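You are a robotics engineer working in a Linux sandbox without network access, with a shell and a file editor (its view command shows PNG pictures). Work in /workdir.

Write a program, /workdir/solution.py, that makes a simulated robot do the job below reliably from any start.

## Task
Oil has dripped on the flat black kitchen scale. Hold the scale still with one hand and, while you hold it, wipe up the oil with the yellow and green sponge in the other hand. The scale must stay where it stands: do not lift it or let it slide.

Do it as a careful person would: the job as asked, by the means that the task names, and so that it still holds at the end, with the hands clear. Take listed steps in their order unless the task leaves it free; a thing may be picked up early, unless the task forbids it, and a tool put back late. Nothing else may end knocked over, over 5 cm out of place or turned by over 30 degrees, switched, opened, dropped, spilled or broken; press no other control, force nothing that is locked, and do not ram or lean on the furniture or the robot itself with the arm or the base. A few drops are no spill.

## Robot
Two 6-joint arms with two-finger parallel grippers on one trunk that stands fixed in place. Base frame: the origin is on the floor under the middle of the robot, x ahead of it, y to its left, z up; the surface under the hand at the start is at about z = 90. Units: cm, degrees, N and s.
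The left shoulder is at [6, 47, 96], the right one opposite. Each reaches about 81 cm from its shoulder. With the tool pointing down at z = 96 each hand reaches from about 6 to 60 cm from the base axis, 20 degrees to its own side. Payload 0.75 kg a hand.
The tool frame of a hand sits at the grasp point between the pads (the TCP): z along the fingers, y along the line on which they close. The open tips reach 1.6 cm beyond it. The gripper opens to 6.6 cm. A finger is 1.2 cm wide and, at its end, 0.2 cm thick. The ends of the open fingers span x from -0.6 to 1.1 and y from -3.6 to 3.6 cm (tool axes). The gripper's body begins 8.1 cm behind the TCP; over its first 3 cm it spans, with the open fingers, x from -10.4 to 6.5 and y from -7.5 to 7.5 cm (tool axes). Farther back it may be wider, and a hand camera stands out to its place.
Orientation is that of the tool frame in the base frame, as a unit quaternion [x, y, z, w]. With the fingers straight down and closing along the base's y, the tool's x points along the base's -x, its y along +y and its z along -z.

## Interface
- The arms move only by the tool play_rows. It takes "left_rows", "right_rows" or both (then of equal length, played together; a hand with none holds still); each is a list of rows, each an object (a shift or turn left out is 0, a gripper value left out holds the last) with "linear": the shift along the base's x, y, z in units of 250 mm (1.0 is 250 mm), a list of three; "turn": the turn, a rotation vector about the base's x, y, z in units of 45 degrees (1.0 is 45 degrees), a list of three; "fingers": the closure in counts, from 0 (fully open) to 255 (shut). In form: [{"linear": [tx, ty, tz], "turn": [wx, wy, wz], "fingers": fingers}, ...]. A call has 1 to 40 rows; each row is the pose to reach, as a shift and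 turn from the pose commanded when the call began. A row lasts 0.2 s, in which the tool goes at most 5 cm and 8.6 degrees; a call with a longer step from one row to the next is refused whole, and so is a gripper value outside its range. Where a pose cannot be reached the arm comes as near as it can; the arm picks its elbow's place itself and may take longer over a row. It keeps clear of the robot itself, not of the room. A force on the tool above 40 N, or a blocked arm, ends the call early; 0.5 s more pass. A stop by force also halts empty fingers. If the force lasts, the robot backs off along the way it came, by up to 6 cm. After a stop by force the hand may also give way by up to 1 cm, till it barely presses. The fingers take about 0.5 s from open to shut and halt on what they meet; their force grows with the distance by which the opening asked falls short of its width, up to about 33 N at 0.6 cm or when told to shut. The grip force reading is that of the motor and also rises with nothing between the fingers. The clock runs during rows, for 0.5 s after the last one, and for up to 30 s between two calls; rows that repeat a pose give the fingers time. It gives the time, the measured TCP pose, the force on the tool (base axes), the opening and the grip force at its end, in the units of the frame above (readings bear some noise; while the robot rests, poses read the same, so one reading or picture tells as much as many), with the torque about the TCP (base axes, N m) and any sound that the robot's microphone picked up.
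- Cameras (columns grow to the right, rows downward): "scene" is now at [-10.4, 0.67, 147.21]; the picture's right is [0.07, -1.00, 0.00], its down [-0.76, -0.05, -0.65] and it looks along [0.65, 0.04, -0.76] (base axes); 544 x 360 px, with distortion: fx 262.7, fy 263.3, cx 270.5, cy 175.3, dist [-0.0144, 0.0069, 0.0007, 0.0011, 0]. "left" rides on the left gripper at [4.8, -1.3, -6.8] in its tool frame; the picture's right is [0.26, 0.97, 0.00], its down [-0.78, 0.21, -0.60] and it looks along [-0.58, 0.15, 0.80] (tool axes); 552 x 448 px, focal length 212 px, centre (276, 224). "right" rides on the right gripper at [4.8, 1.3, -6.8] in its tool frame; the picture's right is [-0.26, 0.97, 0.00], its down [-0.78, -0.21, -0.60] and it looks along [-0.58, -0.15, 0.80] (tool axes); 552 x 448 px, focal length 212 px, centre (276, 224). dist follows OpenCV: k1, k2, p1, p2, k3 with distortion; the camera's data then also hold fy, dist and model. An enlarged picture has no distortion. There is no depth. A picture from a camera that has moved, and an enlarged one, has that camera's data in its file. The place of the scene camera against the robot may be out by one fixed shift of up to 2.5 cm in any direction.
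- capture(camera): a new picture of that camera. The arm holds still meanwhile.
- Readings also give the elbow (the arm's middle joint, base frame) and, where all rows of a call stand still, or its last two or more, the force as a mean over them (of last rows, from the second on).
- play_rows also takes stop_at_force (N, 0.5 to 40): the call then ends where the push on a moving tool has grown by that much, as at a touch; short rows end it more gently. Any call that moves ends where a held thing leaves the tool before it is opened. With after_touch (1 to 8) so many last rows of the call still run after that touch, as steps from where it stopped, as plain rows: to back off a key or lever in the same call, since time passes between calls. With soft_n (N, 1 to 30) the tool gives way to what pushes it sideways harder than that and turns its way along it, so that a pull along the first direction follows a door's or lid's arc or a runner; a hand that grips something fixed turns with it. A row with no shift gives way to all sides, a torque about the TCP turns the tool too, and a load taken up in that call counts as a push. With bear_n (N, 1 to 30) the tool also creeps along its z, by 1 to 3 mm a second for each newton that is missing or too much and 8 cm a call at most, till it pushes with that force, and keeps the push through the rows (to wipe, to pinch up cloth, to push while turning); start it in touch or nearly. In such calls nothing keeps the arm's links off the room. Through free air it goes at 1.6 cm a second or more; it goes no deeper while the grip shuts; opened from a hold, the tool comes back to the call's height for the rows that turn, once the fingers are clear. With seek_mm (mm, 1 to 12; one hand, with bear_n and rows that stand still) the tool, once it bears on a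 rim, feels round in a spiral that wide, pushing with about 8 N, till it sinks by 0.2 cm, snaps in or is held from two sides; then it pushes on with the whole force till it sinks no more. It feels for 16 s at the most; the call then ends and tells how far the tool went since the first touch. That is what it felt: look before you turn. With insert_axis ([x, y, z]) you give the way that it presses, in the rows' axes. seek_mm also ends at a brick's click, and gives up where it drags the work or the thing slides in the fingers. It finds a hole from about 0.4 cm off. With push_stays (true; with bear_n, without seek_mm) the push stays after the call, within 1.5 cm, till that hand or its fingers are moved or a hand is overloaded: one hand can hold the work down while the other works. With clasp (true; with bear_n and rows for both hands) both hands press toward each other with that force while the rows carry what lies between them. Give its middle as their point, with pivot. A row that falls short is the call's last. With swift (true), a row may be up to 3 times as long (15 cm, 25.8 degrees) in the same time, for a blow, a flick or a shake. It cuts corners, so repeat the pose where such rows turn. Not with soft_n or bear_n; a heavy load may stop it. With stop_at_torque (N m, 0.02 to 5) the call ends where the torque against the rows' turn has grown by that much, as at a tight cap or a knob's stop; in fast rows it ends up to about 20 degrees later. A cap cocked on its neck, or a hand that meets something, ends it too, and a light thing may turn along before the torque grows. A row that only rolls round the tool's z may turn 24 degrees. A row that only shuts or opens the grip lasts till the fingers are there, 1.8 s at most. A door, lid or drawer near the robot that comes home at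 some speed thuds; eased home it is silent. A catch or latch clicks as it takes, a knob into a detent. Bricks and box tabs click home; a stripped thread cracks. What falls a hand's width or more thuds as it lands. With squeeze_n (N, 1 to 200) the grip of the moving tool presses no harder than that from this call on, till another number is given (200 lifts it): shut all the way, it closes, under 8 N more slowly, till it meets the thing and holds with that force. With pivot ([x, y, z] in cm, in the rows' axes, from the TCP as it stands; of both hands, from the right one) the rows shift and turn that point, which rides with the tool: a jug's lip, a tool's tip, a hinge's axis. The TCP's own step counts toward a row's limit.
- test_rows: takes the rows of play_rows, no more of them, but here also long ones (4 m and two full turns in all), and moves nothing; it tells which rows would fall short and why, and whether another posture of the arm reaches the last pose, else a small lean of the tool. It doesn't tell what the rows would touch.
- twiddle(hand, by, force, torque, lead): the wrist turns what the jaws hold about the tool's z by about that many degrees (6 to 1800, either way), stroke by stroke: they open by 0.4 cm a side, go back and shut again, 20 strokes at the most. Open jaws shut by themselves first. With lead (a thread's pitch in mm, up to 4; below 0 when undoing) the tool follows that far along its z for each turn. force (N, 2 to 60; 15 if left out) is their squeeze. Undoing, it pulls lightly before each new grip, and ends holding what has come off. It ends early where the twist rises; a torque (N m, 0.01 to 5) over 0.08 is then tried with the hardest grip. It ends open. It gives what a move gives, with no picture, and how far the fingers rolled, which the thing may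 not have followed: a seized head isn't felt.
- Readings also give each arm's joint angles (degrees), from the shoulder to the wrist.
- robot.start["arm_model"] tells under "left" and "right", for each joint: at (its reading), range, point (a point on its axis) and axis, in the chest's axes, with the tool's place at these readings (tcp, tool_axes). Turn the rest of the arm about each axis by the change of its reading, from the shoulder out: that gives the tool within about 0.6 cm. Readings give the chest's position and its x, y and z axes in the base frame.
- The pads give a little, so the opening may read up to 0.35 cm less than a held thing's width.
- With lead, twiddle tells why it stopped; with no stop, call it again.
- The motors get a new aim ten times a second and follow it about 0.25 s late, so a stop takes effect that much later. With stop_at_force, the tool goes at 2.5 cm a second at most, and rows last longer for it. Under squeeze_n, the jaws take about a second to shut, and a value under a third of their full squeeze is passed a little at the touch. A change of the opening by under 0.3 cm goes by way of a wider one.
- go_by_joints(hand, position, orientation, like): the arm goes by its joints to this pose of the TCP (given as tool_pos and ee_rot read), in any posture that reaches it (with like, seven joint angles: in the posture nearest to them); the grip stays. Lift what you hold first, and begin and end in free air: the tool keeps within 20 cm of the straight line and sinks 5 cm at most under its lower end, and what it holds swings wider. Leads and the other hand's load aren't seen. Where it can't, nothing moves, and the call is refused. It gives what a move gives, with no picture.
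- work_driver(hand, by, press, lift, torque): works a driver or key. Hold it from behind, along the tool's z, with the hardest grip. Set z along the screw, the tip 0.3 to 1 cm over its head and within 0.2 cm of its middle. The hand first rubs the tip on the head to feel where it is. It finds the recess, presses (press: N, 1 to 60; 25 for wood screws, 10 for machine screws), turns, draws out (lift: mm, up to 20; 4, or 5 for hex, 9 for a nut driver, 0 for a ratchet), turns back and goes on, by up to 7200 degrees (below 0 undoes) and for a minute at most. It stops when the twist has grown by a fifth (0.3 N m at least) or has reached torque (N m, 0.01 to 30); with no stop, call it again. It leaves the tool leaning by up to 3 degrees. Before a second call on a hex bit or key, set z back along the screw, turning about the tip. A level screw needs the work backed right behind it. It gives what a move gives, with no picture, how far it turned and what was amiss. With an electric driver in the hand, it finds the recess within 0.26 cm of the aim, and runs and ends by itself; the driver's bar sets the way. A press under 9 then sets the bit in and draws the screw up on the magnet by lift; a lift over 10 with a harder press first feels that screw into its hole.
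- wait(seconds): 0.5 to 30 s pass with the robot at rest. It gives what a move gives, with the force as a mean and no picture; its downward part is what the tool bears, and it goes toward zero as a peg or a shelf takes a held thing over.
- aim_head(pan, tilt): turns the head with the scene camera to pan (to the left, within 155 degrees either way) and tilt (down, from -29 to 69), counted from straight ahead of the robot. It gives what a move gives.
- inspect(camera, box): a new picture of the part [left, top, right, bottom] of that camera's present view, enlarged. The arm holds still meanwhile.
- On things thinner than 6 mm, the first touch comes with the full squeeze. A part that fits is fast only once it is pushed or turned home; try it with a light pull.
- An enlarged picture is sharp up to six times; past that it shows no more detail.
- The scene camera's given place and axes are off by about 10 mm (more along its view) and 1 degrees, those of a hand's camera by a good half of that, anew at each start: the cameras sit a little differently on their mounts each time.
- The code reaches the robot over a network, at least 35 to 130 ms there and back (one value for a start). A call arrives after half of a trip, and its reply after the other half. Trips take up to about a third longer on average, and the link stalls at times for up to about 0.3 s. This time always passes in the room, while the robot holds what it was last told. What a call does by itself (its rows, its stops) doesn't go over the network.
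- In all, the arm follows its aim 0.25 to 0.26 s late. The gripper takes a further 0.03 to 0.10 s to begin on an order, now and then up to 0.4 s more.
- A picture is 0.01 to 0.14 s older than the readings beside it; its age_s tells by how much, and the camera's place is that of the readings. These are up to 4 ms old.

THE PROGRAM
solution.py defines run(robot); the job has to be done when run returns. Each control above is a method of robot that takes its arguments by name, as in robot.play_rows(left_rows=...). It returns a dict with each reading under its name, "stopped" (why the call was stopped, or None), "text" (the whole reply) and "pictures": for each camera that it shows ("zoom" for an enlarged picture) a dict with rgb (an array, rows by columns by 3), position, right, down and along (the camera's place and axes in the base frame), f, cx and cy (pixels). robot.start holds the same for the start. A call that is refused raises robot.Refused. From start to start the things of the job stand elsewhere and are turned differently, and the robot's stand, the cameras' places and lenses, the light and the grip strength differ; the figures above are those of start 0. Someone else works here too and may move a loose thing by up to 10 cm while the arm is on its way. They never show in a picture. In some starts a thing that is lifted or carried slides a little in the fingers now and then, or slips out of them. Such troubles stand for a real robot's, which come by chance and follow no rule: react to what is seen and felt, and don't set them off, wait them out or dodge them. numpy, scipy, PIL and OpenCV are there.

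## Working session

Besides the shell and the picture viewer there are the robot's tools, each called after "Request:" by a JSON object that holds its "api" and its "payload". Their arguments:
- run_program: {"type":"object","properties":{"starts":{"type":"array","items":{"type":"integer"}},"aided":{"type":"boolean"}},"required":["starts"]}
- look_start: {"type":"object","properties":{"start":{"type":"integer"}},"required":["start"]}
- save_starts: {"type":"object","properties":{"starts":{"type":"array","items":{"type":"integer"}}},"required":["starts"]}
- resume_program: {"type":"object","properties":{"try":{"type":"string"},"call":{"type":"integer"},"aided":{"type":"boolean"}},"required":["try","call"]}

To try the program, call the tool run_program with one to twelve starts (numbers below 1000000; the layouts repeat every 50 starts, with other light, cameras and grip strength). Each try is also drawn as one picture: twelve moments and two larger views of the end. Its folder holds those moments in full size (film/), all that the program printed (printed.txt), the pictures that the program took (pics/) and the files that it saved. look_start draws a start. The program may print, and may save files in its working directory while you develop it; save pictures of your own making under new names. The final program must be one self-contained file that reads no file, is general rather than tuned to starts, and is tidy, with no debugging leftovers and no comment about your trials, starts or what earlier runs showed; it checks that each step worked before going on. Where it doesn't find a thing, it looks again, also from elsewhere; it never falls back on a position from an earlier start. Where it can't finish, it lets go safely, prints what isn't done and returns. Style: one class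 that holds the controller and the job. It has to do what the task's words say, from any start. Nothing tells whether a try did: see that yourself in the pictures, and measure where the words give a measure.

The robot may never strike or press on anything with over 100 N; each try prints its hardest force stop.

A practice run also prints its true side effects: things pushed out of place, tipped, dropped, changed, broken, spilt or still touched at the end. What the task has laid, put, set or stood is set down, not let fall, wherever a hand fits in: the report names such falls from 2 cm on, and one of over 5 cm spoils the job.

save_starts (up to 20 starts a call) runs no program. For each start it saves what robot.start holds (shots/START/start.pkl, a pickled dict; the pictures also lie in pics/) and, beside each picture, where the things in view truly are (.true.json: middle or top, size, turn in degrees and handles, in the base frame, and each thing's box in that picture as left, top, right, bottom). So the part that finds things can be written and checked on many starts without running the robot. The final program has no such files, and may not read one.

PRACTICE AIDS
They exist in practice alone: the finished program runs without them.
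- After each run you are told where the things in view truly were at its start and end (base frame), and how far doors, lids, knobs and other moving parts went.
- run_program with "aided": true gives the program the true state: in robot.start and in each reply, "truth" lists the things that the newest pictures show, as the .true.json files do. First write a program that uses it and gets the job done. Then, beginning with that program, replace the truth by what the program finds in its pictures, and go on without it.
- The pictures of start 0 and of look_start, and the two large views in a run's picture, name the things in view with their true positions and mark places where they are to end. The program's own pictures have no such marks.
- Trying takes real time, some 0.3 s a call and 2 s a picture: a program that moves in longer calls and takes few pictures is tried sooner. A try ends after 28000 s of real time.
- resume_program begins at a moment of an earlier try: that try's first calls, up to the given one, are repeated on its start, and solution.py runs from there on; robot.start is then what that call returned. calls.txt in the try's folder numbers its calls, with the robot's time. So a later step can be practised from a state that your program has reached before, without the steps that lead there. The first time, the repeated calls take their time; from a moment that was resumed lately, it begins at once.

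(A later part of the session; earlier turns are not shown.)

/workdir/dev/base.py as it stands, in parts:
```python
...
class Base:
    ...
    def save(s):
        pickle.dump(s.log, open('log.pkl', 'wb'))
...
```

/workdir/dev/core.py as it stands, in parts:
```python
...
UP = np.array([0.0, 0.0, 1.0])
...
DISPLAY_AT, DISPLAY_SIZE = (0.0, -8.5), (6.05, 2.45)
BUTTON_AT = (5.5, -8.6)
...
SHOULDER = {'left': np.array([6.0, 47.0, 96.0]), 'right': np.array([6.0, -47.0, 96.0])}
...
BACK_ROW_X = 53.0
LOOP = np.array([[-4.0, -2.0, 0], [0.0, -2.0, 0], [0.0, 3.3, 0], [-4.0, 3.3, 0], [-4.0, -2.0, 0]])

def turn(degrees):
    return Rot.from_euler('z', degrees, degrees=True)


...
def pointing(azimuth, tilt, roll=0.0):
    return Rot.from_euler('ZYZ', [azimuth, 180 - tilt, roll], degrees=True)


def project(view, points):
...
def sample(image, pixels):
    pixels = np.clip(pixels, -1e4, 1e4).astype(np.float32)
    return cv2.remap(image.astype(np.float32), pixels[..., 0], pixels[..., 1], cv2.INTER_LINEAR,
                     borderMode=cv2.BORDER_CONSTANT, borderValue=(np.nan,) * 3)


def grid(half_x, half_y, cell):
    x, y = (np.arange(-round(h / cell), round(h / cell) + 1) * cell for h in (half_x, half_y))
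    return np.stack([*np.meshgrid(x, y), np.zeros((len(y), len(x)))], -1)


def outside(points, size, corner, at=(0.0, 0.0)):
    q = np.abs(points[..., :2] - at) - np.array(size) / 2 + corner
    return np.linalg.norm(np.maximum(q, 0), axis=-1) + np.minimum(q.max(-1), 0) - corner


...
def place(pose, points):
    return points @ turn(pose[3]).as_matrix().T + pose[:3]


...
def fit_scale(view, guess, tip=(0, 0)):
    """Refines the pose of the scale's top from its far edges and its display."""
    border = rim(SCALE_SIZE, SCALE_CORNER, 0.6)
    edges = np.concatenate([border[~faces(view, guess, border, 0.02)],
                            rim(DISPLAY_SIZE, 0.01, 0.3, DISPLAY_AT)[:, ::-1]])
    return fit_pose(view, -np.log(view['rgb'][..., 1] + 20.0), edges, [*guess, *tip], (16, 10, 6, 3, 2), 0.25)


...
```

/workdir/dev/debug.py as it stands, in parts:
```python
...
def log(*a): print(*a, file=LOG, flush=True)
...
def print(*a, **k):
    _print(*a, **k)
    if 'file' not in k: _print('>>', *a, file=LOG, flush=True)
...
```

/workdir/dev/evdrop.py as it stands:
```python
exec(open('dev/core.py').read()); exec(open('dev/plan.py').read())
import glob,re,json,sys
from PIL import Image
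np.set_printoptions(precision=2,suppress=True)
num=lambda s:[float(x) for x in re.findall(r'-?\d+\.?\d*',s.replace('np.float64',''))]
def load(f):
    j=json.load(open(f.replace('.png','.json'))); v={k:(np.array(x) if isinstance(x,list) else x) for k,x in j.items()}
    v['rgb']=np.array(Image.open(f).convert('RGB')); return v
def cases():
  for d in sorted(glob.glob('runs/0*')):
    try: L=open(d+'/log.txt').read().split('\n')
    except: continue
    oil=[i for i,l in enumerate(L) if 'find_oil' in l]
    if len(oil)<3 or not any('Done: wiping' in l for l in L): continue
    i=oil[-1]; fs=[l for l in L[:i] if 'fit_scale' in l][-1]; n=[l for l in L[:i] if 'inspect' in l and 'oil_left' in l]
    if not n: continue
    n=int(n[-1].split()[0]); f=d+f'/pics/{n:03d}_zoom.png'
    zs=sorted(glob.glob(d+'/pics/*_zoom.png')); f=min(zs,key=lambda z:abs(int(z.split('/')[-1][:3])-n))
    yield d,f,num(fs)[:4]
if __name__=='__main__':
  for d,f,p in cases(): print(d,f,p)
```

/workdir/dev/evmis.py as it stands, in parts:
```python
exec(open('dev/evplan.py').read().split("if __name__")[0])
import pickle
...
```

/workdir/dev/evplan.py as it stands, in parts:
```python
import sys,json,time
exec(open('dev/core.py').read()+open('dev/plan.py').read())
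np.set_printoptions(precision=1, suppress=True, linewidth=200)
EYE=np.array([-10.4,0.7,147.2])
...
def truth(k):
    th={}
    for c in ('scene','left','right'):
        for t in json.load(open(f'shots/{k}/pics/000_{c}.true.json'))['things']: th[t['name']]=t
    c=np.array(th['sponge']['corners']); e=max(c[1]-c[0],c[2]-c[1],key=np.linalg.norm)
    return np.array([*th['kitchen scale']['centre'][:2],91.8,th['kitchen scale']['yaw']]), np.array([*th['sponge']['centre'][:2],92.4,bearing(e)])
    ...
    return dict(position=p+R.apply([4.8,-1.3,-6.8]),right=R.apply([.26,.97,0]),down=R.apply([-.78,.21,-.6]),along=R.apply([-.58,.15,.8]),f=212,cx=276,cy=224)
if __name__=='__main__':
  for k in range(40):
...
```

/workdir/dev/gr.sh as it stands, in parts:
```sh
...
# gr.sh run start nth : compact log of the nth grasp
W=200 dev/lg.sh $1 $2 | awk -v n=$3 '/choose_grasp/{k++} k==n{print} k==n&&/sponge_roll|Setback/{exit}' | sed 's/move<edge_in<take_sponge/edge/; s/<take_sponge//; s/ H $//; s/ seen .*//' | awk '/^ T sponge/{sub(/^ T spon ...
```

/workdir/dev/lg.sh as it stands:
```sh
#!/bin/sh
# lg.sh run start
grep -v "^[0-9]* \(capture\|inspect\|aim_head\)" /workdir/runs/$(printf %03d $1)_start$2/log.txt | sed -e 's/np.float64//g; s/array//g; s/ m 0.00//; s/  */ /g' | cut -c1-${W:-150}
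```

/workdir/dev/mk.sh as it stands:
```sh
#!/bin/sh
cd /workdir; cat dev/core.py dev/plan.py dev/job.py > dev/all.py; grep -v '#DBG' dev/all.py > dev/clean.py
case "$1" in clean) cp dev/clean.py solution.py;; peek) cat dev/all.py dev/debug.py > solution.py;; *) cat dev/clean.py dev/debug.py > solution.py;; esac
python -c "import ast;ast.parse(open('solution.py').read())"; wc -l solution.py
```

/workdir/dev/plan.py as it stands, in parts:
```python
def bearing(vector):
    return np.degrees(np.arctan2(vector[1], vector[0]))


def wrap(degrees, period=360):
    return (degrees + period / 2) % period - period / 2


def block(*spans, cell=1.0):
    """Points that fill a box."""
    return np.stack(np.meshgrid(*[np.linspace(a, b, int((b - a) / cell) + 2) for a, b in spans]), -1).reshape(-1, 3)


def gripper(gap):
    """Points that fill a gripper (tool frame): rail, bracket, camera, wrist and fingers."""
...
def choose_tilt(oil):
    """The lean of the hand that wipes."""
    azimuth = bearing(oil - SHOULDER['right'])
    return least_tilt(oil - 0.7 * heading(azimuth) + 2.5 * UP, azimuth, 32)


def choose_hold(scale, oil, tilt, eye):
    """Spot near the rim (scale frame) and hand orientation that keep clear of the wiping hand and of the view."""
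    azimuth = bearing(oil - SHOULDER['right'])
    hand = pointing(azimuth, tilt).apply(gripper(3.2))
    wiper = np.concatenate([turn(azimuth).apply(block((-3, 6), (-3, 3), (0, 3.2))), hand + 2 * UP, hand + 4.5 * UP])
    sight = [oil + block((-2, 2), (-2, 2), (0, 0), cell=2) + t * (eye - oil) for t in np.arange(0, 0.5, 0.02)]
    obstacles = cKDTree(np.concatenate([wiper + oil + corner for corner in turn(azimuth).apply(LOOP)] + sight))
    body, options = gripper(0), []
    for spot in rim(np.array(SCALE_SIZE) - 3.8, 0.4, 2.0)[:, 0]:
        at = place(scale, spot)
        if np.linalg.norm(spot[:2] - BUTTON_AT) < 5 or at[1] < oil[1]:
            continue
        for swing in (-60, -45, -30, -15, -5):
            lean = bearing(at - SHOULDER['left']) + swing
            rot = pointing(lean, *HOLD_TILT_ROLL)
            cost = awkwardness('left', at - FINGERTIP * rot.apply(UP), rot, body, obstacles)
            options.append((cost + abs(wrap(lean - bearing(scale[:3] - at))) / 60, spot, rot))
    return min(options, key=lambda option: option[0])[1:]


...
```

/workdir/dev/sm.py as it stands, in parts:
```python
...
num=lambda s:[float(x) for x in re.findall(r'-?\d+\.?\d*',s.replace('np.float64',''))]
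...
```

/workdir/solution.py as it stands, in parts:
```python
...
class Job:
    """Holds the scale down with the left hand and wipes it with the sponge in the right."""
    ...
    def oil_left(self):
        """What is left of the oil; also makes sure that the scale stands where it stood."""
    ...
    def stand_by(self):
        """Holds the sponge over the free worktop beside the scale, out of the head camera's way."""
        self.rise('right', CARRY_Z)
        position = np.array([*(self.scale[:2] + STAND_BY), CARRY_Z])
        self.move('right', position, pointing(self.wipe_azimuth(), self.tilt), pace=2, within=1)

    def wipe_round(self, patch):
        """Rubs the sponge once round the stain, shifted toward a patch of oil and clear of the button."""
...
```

View /workdir/dev/t.png

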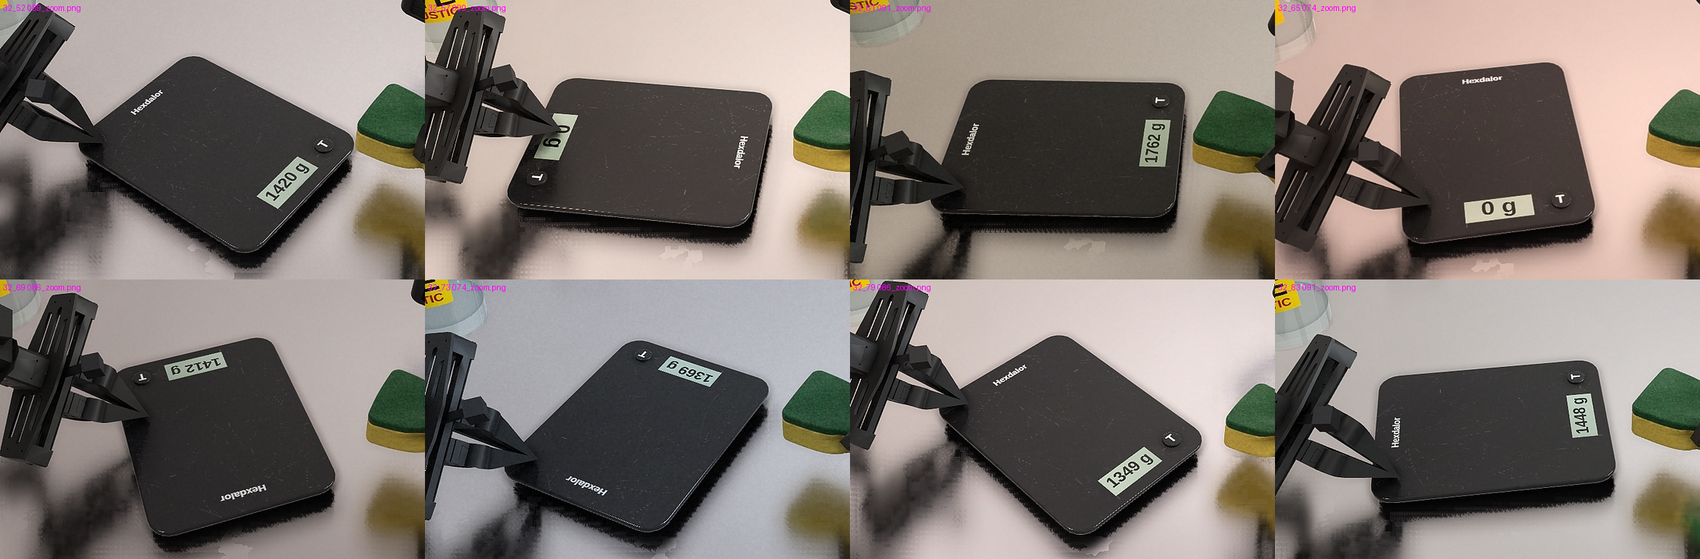

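```bash
cd /workdir && cat > dev/evhold.py <<'E'
exec(open('dev/evplan.py').read().split("if __name__")[0])
src=open('dev/plan.py').read()
src2=src.replace("if np.linalg.norm(spot[:2] - BUTTON_AT) < 5 or at[1] < oil[1]:","if np.linalg.norm(spot[:2] - BUTTON_AT) < 5 or outside(spot, DISPLAY_SIZE, 0, DISPLAY_AT) < 1.8 or at[1] < oil[1]:")
def mk(s):
    g=dict(globals()); exec(s.replace("return min(options, key=lambda option: option[0])[1:]","return min(options, key=lambda option: option[0])"),g); return g['choose_hold']
a,b=mk(src),mk(src2)
cases=[truth(k)[0] for k in range(40)]+[np.array([x,y,91.8,w]) for x,y in ((42,0),(49,0),(49,11),(42,11)) for w in range(135,230,15)]
worst=0
for k,sc in enumerate(cases):
    oil=place(sc,np.array([0,2.3,0])); t=choose_tilt(oil); A,B=a(sc,oil,t,EYE),b(sc,oil,t,EYE)
    if abs(A[0]-B[0])>1e-6 or B[0]>2.5: print(k,sc[[0,1,3]],'%.1f'%A[0],A[1][:2],'-> %.1f'%B[0],B[1][:2])
E
python dev/evhold.py
```

```text
2 [ 42.    3.3 -40. ] 6.6 [-6.2  9.1] -> 6.6 [-6.2  9.1]
4 [ 43.6   4.4 -85. ] 3.1 [-6.6 -6.8] -> 3.1 [-6.6 -6.8]
6 [ 41.6   4.5 -17. ] 4.8 [-6.6  8.7] -> 4.8 [-6.6  8.7]
7 [ 42.8   7.  168. ] 0.8 [-2.1 -9.1] -> 2.6 [-6.2 -9.1]
11 [42.  11.1 -6. ] 3.7 [-6.5  8.9] -> 3.7 [-6.5  8.9]
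12 [43.8  5.3 86. ] 4.5 [6.4 9. ] -> 4.5 [6.4 9. ]
13 [43.9 10.1  2. ] 3.1 [-6.4  9. ] -> 3.1 [-6.4  9. ]
14 [ 44.2   8.9 -72. ] 4.6 [-6.6 -6.8] -> 4.6 [-6.6 -6.8]
15 [ 44.6   4.1 -85. ] 3.3 [-6.6 -6.8] -> 3.3 [-6.6 -6.8]
16 [  43.1   -1.  -150. ] 0.3 [ 0.  -9.1] -> 0.6 [-6.4 -9. ]
17 [44.2  5.  65. ] 5.6 [6.2 9.1] -> 5.6 [6.2 9.1]
18 [42.9  1.3 -9. ] 3.6 [-6.4  9. ] -> 3.6 [-6.4  9. ]
19 [ 41.9   4.  104. ] 4.6 [ 6.6 -2.9] -> 4.6 [ 6.6 -2.9]
20 [43.9  5.6 71. ] 4.8 [6.2 9.1] -> 4.8 [6.2 9.1]
21 [ 44.   -1.1 -84. ] 4.2 [-6.6 -6.8] -> 4.2 [-6.6 -6.8]
23 [49.1 10.5 60. ] 6.3 [6.4 9. ] -> 6.3 [6.4 9. ]
26 [46.8 -0.4 -1. ] 4.9 [-6.5  8.9] -> 4.9 [-6.5  8.9]
29 [ 41.6  -0.4 -51. ] 5.6 [-6.4  9. ] -> 5.6 [-6.4  9. ]
30 [  43.4    3.4 -179. ] 0.7 [-4.1 -9.1] -> 1.3 [-6.2 -9.1]
31 [42.7  9.3 -2. ] 3.2 [-6.5  8.9] -> 3.2 [-6.5  8.9]
32 [48.5 10.  99. ] 5.2 [6.5 8.9] -> 5.2 [6.5 8.9]
33 [49.1  5.8  3. ] 4.3 [-6.5  8.9] -> 4.3 [-6.5  8.9]
34 [43.6  5.6  7. ] 4.6 [6.2 9.1] -> 4.6 [6.2 9.1]
35 [ 44.6  11.  101. ] 5.1 [ 6.6 -2.9] -> 5.1 [ 6.6 -2.9]
37 [41.3  5.6 18. ] 3.2 [6.4 9. ] -> 3.2 [6.4 9. ]
38 [ 43.2   3.5 171. ] 0.7 [-2.1 -9.1] -> 1.8 [-6.2 -9.1]
40 [ 42.   0. 135.] 1.8 [ 0.  -9.1] -> 7.5 [ 6.6 -2.9]
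41 [ 42.   0. 150.] 0.9 [ 0.  -9.1] -> 6.3 [-6.2 -9.1]
42 [ 42.   0. 165.] 0.7 [-2.1 -9.1] -> 2.8 [-6.2 -9.1]
43 [ 42.   0. 180.] 0.7 [-4.1 -9.1] -> 1.1 [-6.2 -9.1]
47 [ 49.   0. 135.] 7.7 [ 6.6 -1. ] -> 7.7 [ 6.6 -1. ]
48 [ 49.   0. 150.] 6.1 [ 6.6 -2.9] -> 6.1 [ 6.6 -2.9]
49 [ 49.   0. 165.] 5.3 [ 0.  -9.1] -> 6.6 [ 6.6 -2.9]
50 [ 49.   0. 180.] 4.2 [ 0.  -9.1] -> 7.0 [-6.2 -9.1]
51 [ 49.   0. 195.] 1.6 [ 0.  -9.1] -> 3.5 [-6.2 -9.1]
52 [ 49.   0. 210.] 0.2 [-2.1 -9.1] -> 1.3 [-6.4 -9. ]
53 [ 49.   0. 225.] 0.1 [-4.1 -9.1] -> 0.1 [-6.2 -9.1]
54 [ 49.  11. 135.] 7.3 [ 6.6 -1. ] -> 7.3 [ 6.6 -1. ]
55 [ 49.  11. 150.] 6.3 [ 0.  -9.1] -> 6.7 [ 6.6 -2.9]
56 [ 49.  11. 165.] 4.6 [ 0.  -9.1] -> 5.3 [ 6.6 -2.9]
57 [ 49.  11. 180.] 3.8 [ 0.  -9.1] -> 6.2 [-6.2 -9.1]
58 [ 49.  11. 195.] 2.7 [-4.1 -9.1] -> 3.1 [-6.2 -9.1]
59 [ 49.  11. 210.] 0.1 [ 0.  -9.1] -> 1.0 [-6.4 -9. ]
60 [ 49.  11. 225.] 0.1 [-4.1 -9.1] -> 0.3 [-6.2 -9.1]
61 [ 42.  11. 135.] 1.6 [ 0.  -9.1] -> 7.7 [ 6.6 -1. ]
62 [ 42.  11. 150.] 0.9 [ 0.  -9.1] -> 5.4 [-6.2 -9.1]
63 [ 42.  11. 165.] 0.4 [ 0.  -9.1] -> 2.7 [-6.2 -9.1]
64 [ 42.  11. 180.] 0.4 [-2.1 -9.1] -> 1.0 [-6.2 -9.1]
65 [ 42.  11. 195.] 0.3 [-4.1 -9.1] -> 0.6 [-6.2 -9.1]
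67 [ 42.  11. 225.] 0.0 [-2.1 -9.1] -> 0.0 [-6.4 -9. ]
```

```bash
cd /workdir && python - <<'E'
p=open('dev/plan.py').read()
p=p.replace("""            continue
        for swing in""","""            continue
        on_display = outside(spot, DISPLAY_SIZE, 0, DISPLAY_AT) < 1.8
        for swing in""")
p=p.replace("options.append((cost + abs(wrap(lean - bearing(scale[:3] - at))) / 60, spot, rot))","options.append((cost + abs(wrap(lean - bearing(scale[:3] - at))) / 60 + 2.5 * on_display, spot, rot))")
open('dev/plan.py','w').write(p)
E
cat > dev/evhold.py <<'E'
exec(open('dev/evplan.py').read().split("if __name__")[0])
def clear(sc):
    oil=place(sc,np.array([0,2.3,0])); t=choose_tilt(oil); spot,R=choose_hold(sc,oil,t,EYE)
    P=place(sc,spot)-1.6*R.apply(UP)+R.apply(gripper(0)); T=cKDTree(P); az=bearing(oil-SHOULDER['right']); H=pointing(az,t).apply(gripper(3.8))
    cl=min(T.query(H+2.3*UP+oil+c)[0].min() for c in turn(az).apply(LOOP))
    cs=min(T.query(turn(az).apply(block((-3.2,5.8),(-3,3),(0,3.2)))+oil+c)[0].min() for c in turn(az).apply(LOOP))
    v=T.query(np.concatenate([oil+block((-2,2),(-2,2),(0,0),cell=2)+u*(EYE-oil) for u in np.arange(0,.5,.02)]))[0].min()
    return spot,cl,cs,v,P[:,0].max()
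for k in range(40):
    s,cl,cs,v,x=clear(truth(k)[0])
    if min(cl,cs,v)<2.6: print(k,s[:2],'hand %.1f sponge %.1f view %.1f x %.0f'%(cl,cs,v,x))
for x,y in ((42,0),(49,0),(49,11),(42,11)):
    r=np.array([clear(np.array([x,y,91.8,w]))[1:] for w in range(0,360,20)]); print(x,y,'min',r.min(0),'at',r.argmin(0)*20,'xmax',r[:,3].max().round())
E
python dev/evhold.py
```

```text
2 [-6.2  9.1] hand 5.4 sponge 1.0 view 6.7 x 52
6 [-6.6  8.7] hand 3.3 sponge 1.7 view 5.8 x 42
11 [-6.5  8.9] hand 3.3 sponge 2.2 view 5.7 x 40
12 [6.4 9. ] hand 2.5 sponge 2.1 view 5.3 x 43
13 [-6.4  9. ] hand 2.6 sponge 2.5 view 5.3 x 41
14 [-6.6 -6.8] hand 1.9 sponge 4.1 view 2.7 x 41
17 [6.2 9.1] hand 3.8 sponge 1.2 view 6.1 x 43
18 [-6.4  9. ] hand 2.3 sponge 2.3 view 5.3 x 43
19 [ 6.6 -2.9] hand 5.3 sponge 2.0 view 5.3 x 53
20 [6.2 9.1] hand 3.4 sponge 1.6 view 5.9 x 42
21 [-6.6 -6.8] hand 2.0 sponge 4.4 view 2.9 x 42
23 [6.4 9. ] hand 4.2 sponge 0.9 view 6.4 x 49
26 [-6.5  8.9] hand 2.1 sponge 1.9 view 4.9 x 51
29 [-6.4  9. ] hand 5.2 sponge 1.7 view 6.7 x 51
31 [-6.5  8.9] hand 2.6 sponge 2.4 view 5.5 x 41
32 [6.5 8.9] hand 1.8 sponge 1.9 view 4.4 x 49
33 [-6.5  8.9] hand 2.1 sponge 2.1 view 4.9 x 52
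35 [ 6.6 -2.9] hand 5.1 sponge 2.0 view 5.3 x 51
42 0 min [ 1.7  0.8  2.2 38.6] at [280 320 280 260] xmax 53.0
49 0 min [ 0.4  0.3  1.5 45.1] at [300 320 280 280] xmax 54.0
49 11 min [ 0.2  0.2  1.9 43.4] at [320 140 320 280] xmax 58.0
42 11 min [ 2.8  0.5  4.1 36.2] at [ 80  60 280 280] xmax 53.0
```

```bash
cd /workdir && python - <<'E'
c=open('dev/core.py').read()
c=c.replace("LOOP = np.array([[-4.0, -2.0, 0], [0.0, -2.0, 0], [0.0, 3.3, 0], [-4.0, 3.3, 0], [-4.0, -2.0, 0]])",
"LOOP = np.array([[-4, -2, 0], [0, -2, 0], [0, 1.5, 0], [-2.5, 3.3, 0], [-4, 3.3, 0], [-4, -2, 0]])")
open('dev/core.py','w').write(c)
open('dev/inject_more.py','w').write('''

_clean = Job.clean_scale
def clean_more(j):
    _clean(j)
    for k in range(2):
        j.wipe_round(j.stain); j.stand_by(); j.oil_left()
Job.clean_scale = clean_more
''')
E
python dev/evhold.py; dev/mk.sh; cat dev/inject_more.py >> solution.py
```

```text
2 [-6.6  8.7] hand 5.3 sponge 1.7 view 6.7 x 52
6 [-6.5  8.9] hand 4.4 sponge 2.0 view 6.1 x 48
11 [-6.5  8.9] hand 4.2 sponge 2.2 view 5.7 x 40
12 [6.4 9. ] hand 2.8 sponge 2.5 view 4.9 x 40
13 [-6.5  8.9] hand 3.2 sponge 2.6 view 5.1 x 41
17 [6.5 8.9] hand 4.5 sponge 2.0 view 6.3 x 43
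18 [-6.5  8.9] hand 2.9 sponge 2.3 view 5.2 x 43
19 [ 6.6 -2.9] hand 5.5 sponge 2.0 view 5.3 x 53
20 [6.4 9. ] hand 3.9 sponge 1.8 view 6.0 x 42
23 [6.5 8.9] hand 5.2 sponge 2.3 view 6.5 x 50
29 [-6.4  9. ] hand 6.3 sponge 1.7 view 6.7 x 51
31 [-6.5  8.9] hand 3.3 sponge 2.4 view 5.5 x 41
34 [-6.5  8.9] hand 2.5 sponge 2.7 view 4.1 x 41
42 0 min [ 2.3  1.1  2.8 37. ] at [100 120 100 280] xmax 54.0
49 0 min [ 0.9  0.6  2.1 44.5] at [300 120 300 280] xmax 54.0
49 11 min [ 1.4  1.2  2.5 43.7] at [300 160 300 260] xmax 53.0
42 11 min [ 2.8  1.5  4.3 37.2] at [100 120 100 100] xmax 54.0
883 solution.py
```

Request:
{"api": "run_program", "payload": {"starts": [37,38,39,51,55,66,82], "aided": true}}

```text
start 37: the program ran to its end; ended at 173 s after 123 calls; force stops 0; side effects: none; picture: runs/033_start37/film.png
truly, at the start (base frame, cm): sponge middle [40.6, -19.5, 91.6]; kitchen scale middle [41.3, 5.6, 90.9], turned 18.0 degrees; kitchen scale tare button middle [49.2, -0.9, 91.9], slid to -0.0 (shut 0.0, open 0.2); jug of lye solution middle [64.0, 30.0, 97.2], turned 110.0 degrees
truly, at the end (base frame, cm): sponge middle [40.3, -19.4, 91.6]; kitchen scale middle [41.3, 5.6, 90.9], turned 17.0 degrees; splash goggles middle [56.6, 49.1, 91.9], turned -87.0 degrees; jug of lye solution middle [64.0, 30.0, 97.2], turned 110.0 degrees; cordless stick blender middle [67.5, -38.5, 108.5], turned -90.0 degrees; kitchen scale tare button middle [49.1, -1.0, 91.9], slid to -0.0 (shut 0.0, open 0.2); saucepan of soap batter middle [68.5, -31.4, 96.3], turned -90.0 degrees; lid middle [68.0, 54.0, 113.3], turned -70.0 degrees
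truly, parts that move: kitchen scale tare button slides from 0 (shut) to 2 (open) mm: -0 at the start, -0 to -0 on the way, -0 at the end; induction plate heat dial turns from 210 (shut) to 0 (open) degrees: 210 at the start, 210 to 210 on the way, 210 at the end
Setback: the sponge did not sit well in the fingers.
Done: wiping up the oil.
Done: putting the sponge back.
Done: taking the hands away.

start 38: the program ran to its end; ended at 134 s after 86 calls; force stops 0; side effects: none; picture: runs/033_start38/film.png
truly, at the start (base frame, cm): sponge middle [28.6, -19.8, 91.6]; kitchen scale middle [43.2, 3.5, 90.9], turned 171.0 degrees; kitchen scale tare button middle [39.1, 12.8, 91.9], slid to -0.0 (shut 0.0, open 0.2); jug of lye solution middle [64.0, 30.0, 97.2], turned 110.0 degrees
truly, at the end (base frame, cm): sponge middle [28.8, -19.8, 91.6]; kitchen scale middle [43.2, 3.5, 90.9], turned 171.0 degrees; kitchen scale tare button middle [39.1, 12.9, 91.9], slid to -0.0 (shut 0.0, open 0.2); splash goggles middle [56.6, 49.1, 91.9], turned -87.0 degrees; jug of lye solution middle [64.0, 30.0, 97.2], turned 110.0 degrees; cordless stick blender middle [67.5, -38.5, 108.5], turned -90.0 degrees; saucepan of soap batter middle [68.5, -31.4, 96.3], turned -90.0 degrees
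truly, parts that move: kitchen scale tare button slides from 0 (shut) to 2 (open) mm: -0 at the start, -0 to -0 on the way, -0 at the end; induction plate heat dial turns from 210 (shut) to 0 (open) degrees: 210 at the start, 210 to 210 on the way, 210 at the end
Done: wiping up the oil.
Done: putting the sponge back.
Done: taking the hands away.

start 39: the program ran to its end; ended at 135 s after 86 calls; force stops 0; side effects: none; picture: runs/033_start39/film.png
truly, at the start (base frame, cm): sponge middle [38.6, -28.3, 91.6]; kitchen scale middle [43.0, 5.0, 90.9], turned -90.0 degrees; kitchen scale tare button middle [34.4, -0.5, 91.9], slid to -0.0 (shut 0.0, open 0.2); cordless stick blender middle [67.5, -38.5, 108.5], turned -90.0 degrees; jug of lye solution middle [64.0, 30.0, 97.2], turned 110.0 degrees; saucepan of soap batter middle [68.5, -31.5, 96.3], turned -90.0 degrees
truly, at the end (base frame, cm): sponge middle [38.7, -27.7, 91.6]; kitchen scale middle [43.2, 4.8, 90.9], turned -90.0 degrees; splash goggles middle [56.6, 49.1, 91.9], turned -87.0 degrees; jug of lye solution middle [64.0, 30.0, 97.2], turned 110.0 degrees; cordless stick blender middle [67.5, -38.5, 108.5], turned -90.0 degrees; kitchen scale tare button middle [34.6, -0.7, 91.9], slid to -0.0 (shut 0.0, open 0.2); saucepan of soap batter middle [68.5, -31.5, 96.3], turned -90.0 degrees; lid middle [68.0, 54.0, 113.3], turned -70.0 degrees
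truly, parts that move: kitchen scale tare button slides from 0 (shut) to 2 (open) mm: -0 at the start, -0 to -0 on the way, -0 at the end
Done: wiping up the oil.
Done: putting the sponge back.
Done: taking the hands away.

start 51: the program ran to its end; ended at 133 s after 86 calls; force stops 0; side effects: none; picture: runs/033_start51/film.png
truly, at the start (base frame, cm): sponge middle [42.6, -6.5, 91.6]; kitchen scale middle [43.0, 10.0, 90.9], turned -90.0 degrees; kitchen scale tare button middle [34.4, 4.5, 91.9], slid to -0.0 (shut 0.0, open 0.2); jug of lye solution middle [64.0, 35.0, 97.2], turned 110.0 degrees
truly, at the end (base frame, cm): sponge middle [42.7, -6.1, 91.6]; kitchen scale middle [43.1, 9.9, 90.9], turned -90.0 degrees; kitchen scale tare button middle [34.5, 4.4, 91.9], slid to -0.0 (shut 0.0, open 0.2); splash goggles middle [56.6, 54.1, 91.9], turned -87.0 degrees; jug of lye solution middle [64.0, 35.0, 97.2], turned 110.0 degrees; cordless stick blender middle [67.5, -33.5, 108.5], turned -90.0 degrees; saucepan of soap batter middle [68.5, -26.5, 96.3], turned -90.0 degrees
truly, parts that move: kitchen scale tare button slides from 0 (shut) to 2 (open) mm: -0 at the start, -0 to -0 on the way, -0 at the end
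Done: wiping up the oil.
Done: putting the sponge back.
Done: taking the hands away.

start 55: the program ran to its end; ended at 164 s after 107 calls; force stops 0; side effects: none; picture: runs/033_start55/film.png
truly, at the start (base frame, cm): sponge middle [44.9, -11.5, 91.6]; kitchen scale middle [41.3, 9.6, 90.9], turned -107.0 degrees; kitchen scale tare button middle [31.4, 6.9, 91.9], slid to -0.0 (shut 0.0, open 0.2); jug of lye solution middle [64.0, 35.0, 97.2], turned 110.0 degrees
truly, at the end (base frame, cm): sponge middle [44.2, -12.2, 91.6]; kitchen scale middle [41.4, 9.4, 90.9], turned -108.0 degrees; kitchen scale tare button middle [31.5, 6.8, 91.9], slid to -0.0 (shut 0.0, open 0.2); splash goggles middle [56.6, 54.1, 91.9], turned -87.0 degrees; jug of lye solution middle [64.0, 35.0, 97.2], turned 110.0 degrees; cordless stick blender middle [67.5, -33.5, 108.5], turned -90.0 degrees
truly, parts that move: kitchen scale tare button slides from 0 (shut) to 2 (open) mm: -0 at the start, -0 to -0 on the way, -0 at the end
Done: wiping up the oil.
Done: putting the sponge back.
Done: taking the hands away.

start 66: the program ran to its end; ended at 148 s after 93 calls; force stops 0; side effects: none; picture: runs/033_start66/film.png
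truly, at the start (base frame, cm): sponge middle [45.8, -24.6, 91.6]; kitchen scale middle [43.1, -1.0, 90.9], turned -150.0 degrees; kitchen scale tare button middle [34.0, 3.7, 91.9], slid to -0.0 (shut 0.0, open 0.2); jug of lye solution middle [64.0, 25.0, 97.2], turned 110.0 degrees
truly, at the end (base frame, cm): sponge middle [45.4, -24.1, 91.6]; kitchen scale middle [43.1, -1.1, 90.9], turned -150.0 degrees; splash goggles middle [56.6, 44.1, 91.9], turned -87.0 degrees; kitchen scale tare button middle [34.1, 3.7, 91.9], slid to -0.0 (shut 0.0, open 0.2); cordless stick blender middle [67.5, -43.5, 108.5], turned -90.0 degrees; jug of lye solution middle [64.0, 25.0, 97.2], turned 110.0 degrees; lid middle [68.0, 49.0, 113.3], turned -70.0 degrees; bottle of olive oil middle [68.0, 49.0, 101.9], turned -70.0 degrees
truly, parts that move: kitchen scale tare button slides from 0 (shut) to 2 (open) mm: -0 at the start, -0 to -0 on the way, -0 at the end; induction plate heat dial turns from 210 (shut) to 0 (open) degrees: 210 at the start, 210 to 210 on the way, 210 at the end
Done: wiping up the oil.
Done: putting the sponge back.
Done: taking the hands away.

start 82: the program ran to its end; ended at 142 s after 93 calls; force stops 0; side effects: none; picture: runs/033_start82/film.png
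truly, at the start (base frame, cm): sponge middle [45.0, -22.0, 91.6]; kitchen scale middle [48.5, 10.0, 90.9], turned 99.0 degrees; kitchen scale tare button middle [56.2, 16.7, 91.9], slid to -0.0 (shut 0.0, open 0.2); probe thermometer middle [63.0, -87.1, 90.9], turned -90.0 degrees
truly, at the end (base frame, cm): sponge middle [44.5, -21.8, 91.6]; kitchen scale middle [48.6, 9.9, 90.9], turned 99.0 degrees; kitchen scale tare button middle [56.2, 16.7, 91.9], slid to -0.0 (shut 0.0, open 0.2); splash goggles middle [61.6, 54.1, 91.9], turned -87.0 degrees; jug of lye solution middle [69.0, 35.0, 97.2], turned 110.0 degrees; cordless stick blender middle [72.5, -33.5, 108.5], turned -90.0 degrees
truly, parts that move: kitchen scale tare button slides from 0 (shut) to 2 (open) mm: -0 at the start, -0 to -0 on the way, -0 at the end
Done: wiping up the oil.
Done: putting the sponge back.
Done: taking the hands away.
```

```bash
cd /workdir && python dev/sm.py 33 | cut -c1-250; cat > dev/evfilm.py <<'E'
exec(open('dev/evdrop.py').read().split("def cases")[0])
acc=[[],[],[],[]]
for d in sorted(glob.glob('runs/033_*')):
    L=open(d+'/log.txt').read().split('\n'); p=num([l for l in L if 'fit_scale' in l][-1])[:4]
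    zs=sorted(glob.glob(d+'/pics/*_zoom.png'))[-4:]
    for k,f in enumerate(zs):
        v=load(f); fit=fit_scale(v,p); local=grid(8.5,11,.1)
        rgb=cv2.GaussianBlur(np.nan_to_num(sample(v['rgb'],project(fit['view'],place(fit['pose'],local)))),(0,0),1.5)
        t=(rgb[...,1]-rgb[...,2])/(rgb.mean(2)+10); acc[k].append(t-np.median(t))
M=np.hstack([np.median(a,0)[::-1] for a in acc]); Image.fromarray(np.uint8(np.clip(128+M*2500,0,255))).resize((M.shape[1]*2,M.shape[0]*2)).save('dev/t.png')
near=np.linalg.norm(local[...,:2]-[0,2.3],axis=-1)<2.3
for k in range(4): print(k,np.round([a[near].mean() for a in acc[k]],4).tolist())
E
python dev/evfilm.py
```

```text
37: oil[20.05]
   G t32 tw19 y56 nudged sc0.96 dz-0.2 dyaw-3 roll 42.8 gap 3.43 c95.3 y57 | rel c93.9 t98.6 ->91.6,93.2 y58 sc1.00 dz-0.2 !!the sponge did not sit well in the fingers.
   G t32 tw20 y58 nudged sc0.94 dz-0.1 dyaw1 roll 5.56 gap 4.18 c95.4 y57 oil[20.58, 0.14] oil[0.09] g4.18 oil[0.09] g4.2 oil[0.09] g4.2 | rel c94.5 t98.1 ->91.6,93.2 y50 sc0.96 dz-0.2
38: oil[19.94]
   G t32 tw75 y-56 nudged sc0.99 dz-0.1 dyaw5 roll -1.2 gap 4.18 c95.9 y-48 oil[19.94] oil[] g4.18 oil[] g4.07 oil[] g3.82 | rel c94.6 t97.9 ->91.6,93.2 y-48 sc0.92 dz0.1
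39: oil[19.74]
   G t32 tw20 y53 nudged sc0.97 dz0.1 dyaw1 roll 4.53 gap 4.18 c95.4 y54 oil[19.75] oil[] g4.18 oil[] g3.89 oil[0.09] g3.77 | rel c94.1 t97.8 ->91.6,93.2 y54 sc1.00 dz0.2
51: oil[19.08]
   G t41 tw-60 y-12 nudged sc0.99 dz-0.1 dyaw-5 roll 4.34 gap 4.3 c95.3 y-20 oil[19.36] oil[] g4.3 oil[] g4.18 oil[] g4.03 | rel c94.3 t97.9 ->91.6,93.2 y-17 sc0.99 dz-0.1
55: oil[19.16]
   G t39 tw-98 y-56
   G t39 tw-98 y-56 nudged sc0.97 dz-0.1 dyaw-5 roll 10.5 gap 3.78 c95.4 y-65 oil[19.29] oil[] g3.28 oil[] g3.38 oil[] g3.38 | rel c94.1 t97.5 ->91.6,93.2 y-68 sc0.99 dz0.5
66: oil[19.36]
   G t32 tw-87 y-58 nudged sc0.98 dz-0.2 dyaw-4 roll 14.7 gap 4.14 c94.6 y-64 oil[19.15] oil[3.27] g3.57 oil[] g3.46 oil[] g3.48 oil[] g3.46 | rel c94.3 t98.2 ->91.6,93.2 y-77 sc1.00 dz-1.8
82: oil[18.94]
   G t43 tw-86 y-54 nudged sc0.97 dz-0.1 dyaw-5 roll 8.29 gap 4.34 c94.8 y-62 oil[19.06] oil[] g4.34 oil[] g4.34 oil[] g4.34 | rel c94.3 t98.0 ->91.6,93.2 y-58 sc0.97 dz-0.4
0 [0.09610000252723694, 0.09939999878406525, 0.09960000216960907, 0.1014999970793724, 0.10140000283718109, 0.015399999916553497, 0.10300000011920929]
1 [0.013100000098347664, 0.0142000000923872, 0.008500000461935997, 0.010700000450015068, 0.012799999676644802, 0.007199999876320362, 0.01720000058412552]
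2 [0.008100000210106373, 0.008799999952316284, 0.008799999952316284, 0.00839999970048666, 0.008999999612569809, 0.007400000002235174, 0.012900000438094139]
3 [0.007000000216066837, 0.008799999952316284, 0.007899999618530273, 0.00800000037997961, 0.009399999864399433, 0.008500000461935997, 0.012600000016391277]
```

View /workdir/dev/t.png

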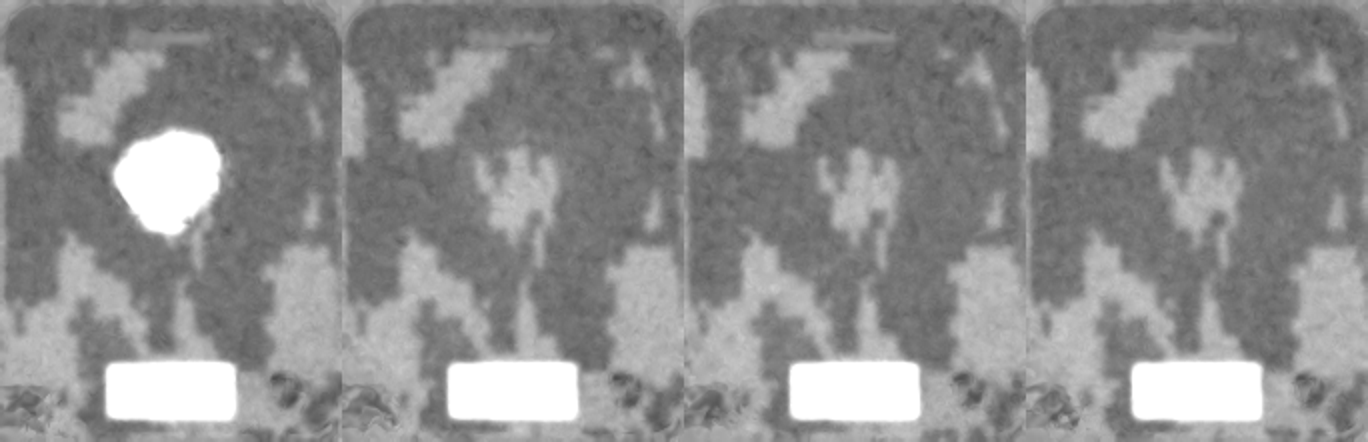

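```bash
cd /workdir && cat dev/gr.sh; for a in "33 37" "33 66" "32 79" "33 39"; do echo "== $a"; W=135 dev/lg.sh $a | awk '/choose_grasp/{p=1;buf=""} p{buf=buf"\n"$0} /sponge_roll/{print buf; exit}' | tail -n 24 | sed 's/<take_sponge//; s/<move_beside//; s/ st [0-9.]*//' | tail -n 21; done
```

```text
#!/bin/sh
# gr.sh run start nth : compact log of the nth grasp
W=200 dev/lg.sh $1 $2 | awk -v n=$3 '/choose_grasp/{k++} k==n{print} k==n&&/sponge_roll|Setback/{exit}' | sed 's/move<edge_in<take_sponge/edge/; s/<take_sponge//; s/ H $//; s/ seen .*//' | awk '/^ T sponge/{sub(/^ T sponge/,""); printf " ||%s",$0; next} /^ tip/{sub(/^ tip/,""); sub(/ J .*/,""); printf " |tip%s",$0; next} {printf "\n%s",$0}' | sed 's/gap 6.[56][0-9]* 0.[0-9]//; s/^[0-9]* [0-9.]* //'; echo
== 33 37
 T sponge [41.3, -19.5, 91.6] top 93.2 yaw 53
 fit_sponge [ 40.87 -18.89 93.8 53.7 ] tip [0.57 1.82] sc 0.96 seen 0.89
30 35.7 move<edge_in r [ 40.15 -20.04 95.06] F [-9.4, -10.5, -1.7] gap 6.6 0.1 H 
 T sponge [41.5, -19.6, 91.6] top 93.2 yaw 54
31 37.1 move<edge_in r [ 40.49 -20.07 94.65] F [-11.4, -6.5, -0.5] gap 6.6 0.1 H 
 T sponge [41.5, -19.6, 91.6] top 93.3 yaw 54
32 38.2 move<edge_in r [ 40.85 -20.38 94.29] F [-11.7, -5.4, -0.4] gap 6.6 0.0 H 
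 T sponge [41.7, -19.7, 92.0] top 94.0 yaw 55
33 39.6 sink r [ 41.1 -20.14 93.69] F [1.4, 1.1, 9.1] gap 6.6 0.0 H 
 T sponge [41.8, -19.6, 91.9] top 93.9 yaw 54
34 40.9 sink r [ 41.18 -20.11 93.22] F [1.9, 1.8, 9.4] gap 6.6 0.0 H 
 T sponge [41.9, -19.7, 92.0] top 94.3 yaw 56
35 42.3 sink r [ 41.22 -20.17 92.94] F [2.0, 0.5, 9.6] gap 6.6 0.0 H 
 T sponge [42.0, -19.8, 92.1] top 94.7 yaw 57
36 45.4 take_sponge r [ 41.31 -20.29 92.8 ] F [-1.2, -2.0, 7.4] gap 4.51 5.4 H 
 T sponge [42.1, -19.9, 92.2] top 94.9 yaw 57
37 47.7 move<rise r [ 40.96 -20.49 95.37] F [-1.0, -0.9, -9.5] gap 3.43 5.4 H 
 T sponge [41.8, -20.2, 93.8] top 97.3 yaw 58
38 48.8 move<rise r [ 41.19 -20.26 96.9 ] F [1.1, -0.4, -7.5] gap 3.43 5.3 H 
 T sponge [42.1, -20.0, 95.3] top 98.7 yaw 57
 sponge_roll 42.82044135650156
== 33 66
 T sponge [46.1, -24.4, 91.6] top 93.2 yaw -60
27 33.9 move<edge_in r [ 46.62 -21.72 97.07] F [-10.5, -12.9, -2.6] gap 6.59 0.1 H 
 T sponge [46.5, -24.4, 91.6] top 93.2 yaw -61
 fit_sponge [ 47.74 -22.81 95.4 303.45] tip [6.64 6.86] sc 0.98 seen 0.90
29 35.2 move<edge_in r [ 47.02 -21.91 96.92] F [-12.2, -13.0, -2.0] gap 6.59 0.1 H 
 T sponge [46.7, -24.4, 91.6] top 93.2 yaw -61
30 36.5 move<edge_in r [ 47.66 -21.47 96.21] F [-12.8, -13.9, -3.0] gap 6.59 0.1 H 
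 T sponge [47.1, -24.2, 91.6] top 93.2 yaw -65
31 37.7 move<edge_in r [ 47.79 -21.43 95.85] F [-13.7, -14.8, -1.8] gap 6.59 0.1 H 
 T sponge [47.2, -24.1, 91.6] top 93.2 yaw -66
32 39.1 sink r [ 47.84 -21.41 95.25] F [1.8, 4.0, 6.8] gap 6.59 0.1 H 
 T sponge [47.2, -24.2, 91.7] top 93.3 yaw -67
33 40.4 sink r [ 47.84 -21.39 94.67] F [0.9, 4.0, 7.2] gap 6.59 0.0 H 
 T sponge [47.2, -24.2, 91.8] top 93.6 yaw -68
34 43.2 take_sponge r [ 47.87 -21.45 94.45] F [5.0, 5.3, 7.9] gap 4.58 5.4 H 
 T sponge [47.2, -24.2, 91.7] top 93.5 yaw -67
35 44.6 move<rise r [ 47.82 -21.41 96.47] F [-1.4, -1.1, -7.4] gap 4.14 5.8 H 
 T sponge [47.3, -24.1, 92.9] top 95.3 yaw -65
36 45.9 move<rise r [ 47.87 -21.39 98.27] F [2.6, 3.9, -6.1] gap 4.14 6.0 H 
 T sponge [47.4, -24.0, 94.6] top 97.1 yaw -64
 sponge_roll 14.772738462281183
== 32 79
29 39.2 move<edge_in r [ 24.77 -22.42 96.13] F [-0.7, 1.9, 8.9] gap 6.6 0.0 H 
30 40.8 move<edge_in r [ 25.67 -22.99 95.41] F [-9.6, -7.7, -3.6] gap 6.6 0.0 H 
31 42.4 move<edge_in r [ 26.62 -22.89 95.21] F [-9.7, -6.4, -4.6] gap 6.6 0.1 H 
 T sponge [27.3, -22.3, 91.6] top 93.2 yaw 79
 fit_sponge [ 26.96 -22.11 93.86 78.3 ] tip [-0.25 2.48] sc 0.94 seen 0.88
33 43.7 move<edge_in r [ 26.67 -23.29 95.15] F [-9.4, -6.3, -5.1] gap 6.6 0.0 H 
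34 45.0 move<edge_in r [ 27.23 -23.39 94.61] F [-11.3, -6.3, -3.9] gap 6.6 0.1 H 
 T sponge [27.5, -22.2, 91.6] top 93.2 yaw 78
35 46.2 move<edge_in r [ 27.43 -23.43 94.28] F [-10.4, -6.1, -2.4] gap 6.6 0.0 H 
 T sponge [27.6, -22.2, 91.6] top 93.2 yaw 78
36 47.6 sink r [ 27.76 -23.17 93.66] F [0.4, 0.4, 8.2] gap 6.6 0.0 H 
 T sponge [28.0, -22.2, 91.6] top 93.2 yaw 76
37 48.9 sink r [ 27.85 -23.07 92.94] F [1.0, -0.1, 7.5] gap 6.6 0.0 H 
 T sponge [28.1, -22.2, 91.6] top 93.2 yaw 76
38 51.7 take_sponge r [ 27.88 -23.12 92.85] F [-0.6, 1.0, 4.5] gap 4.6 6.1 H 
 T sponge [28.1, -22.2, 91.6] top 93.2 yaw 77
39 53.6 move<rise r [ 27.56 -23.45 96.04] F [4.5, 1.3, -7.1] gap 3.93 6.6 H 
 T sponge [27.7, -22.7, 94.4] top 96.3 yaw 76
40 55.1 move<rise r [ 27.95 -23.1 97.31] F [-1.4, 2.1, -8.8] gap 3.61 6.8 H 
 T sponge [28.2, -22.3, 95.6] top 97.4 yaw 76
 sponge_roll 18.210379332501674
== 33 39
25 33.4 move<edge_in r [ 36.99 -29.85 94.99] F [-9.4, -4.0, 0.1] gap 6.6 0.0 H 
 T sponge [38.6, -28.3, 91.6] top 93.2 yaw 54
26 35.2 move<edge_in r [ 38.01 -30.06 94.92] F [-11.6, -4.5, -2.6] gap 6.6 0.0 H 
 T sponge [39.4, -28.4, 91.6] top 93.2 yaw 55
 fit_sponge [ 39.25 -28.85 93.72 50.63] tip [-1.86 -1.86] sc 0.97 seen 0.84
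28 36.6 move<edge_in r [ 38.41 -29.75 94.89] F [-11.2, -2.1, -2.3] gap 6.6 0.0 H 
29 38.0 move<edge_in r [ 38.87 -30.11 94.59] F [-10.9, -1.1, -2.2] gap 6.6 0.0 H 
 T sponge [39.6, -28.5, 91.6] top 93.2 yaw 56
30 39.1 move<edge_in r [ 39.01 -30.22 94.43] F [-9.7, -0.1, -1.0] gap 6.6 0.0 H 
 T sponge [39.7, -28.6, 91.6] top 93.2 yaw 56
31 40.5 sink r [ 39.29 -30.12 93.75] F [0.4, 0.9, 8.3] gap 6.6 0.1 H 
 T sponge [39.9, -28.6, 91.6] top 93.2 yaw 56
32 42.0 sink r [ 39.29 -30.1 93.18] F [1.2, -0.1, 7.2] gap 6.6 0.0 H 
33 44.8 take_sponge r [ 39.31 -30.16 93.09] F [-4.0, -0.4, 1.5] gap 4.56 5.5 H 
 T sponge [39.9, -28.6, 91.6] top 93.2 yaw 55
34 46.2 move<rise r [ 39.12 -30.27 95.93] F [1.2, 0.0, -9.2] gap 4.3 5.8 H 
 T sponge [39.8, -28.9, 94.1] top 96.0 yaw 54
35 47.3 move<rise r [ 39.29 -30.15 97.2 ] F [-0.6, 0.3, -8.8] gap 4.18 5.9 H 
 T sponge [40.0, -28.7, 95.4] top 97.1 yaw 54
 T sponge [40.0, -28.7, 95.4] top 97.2 yaw 54
 sponge_roll 4.530914913336204
```

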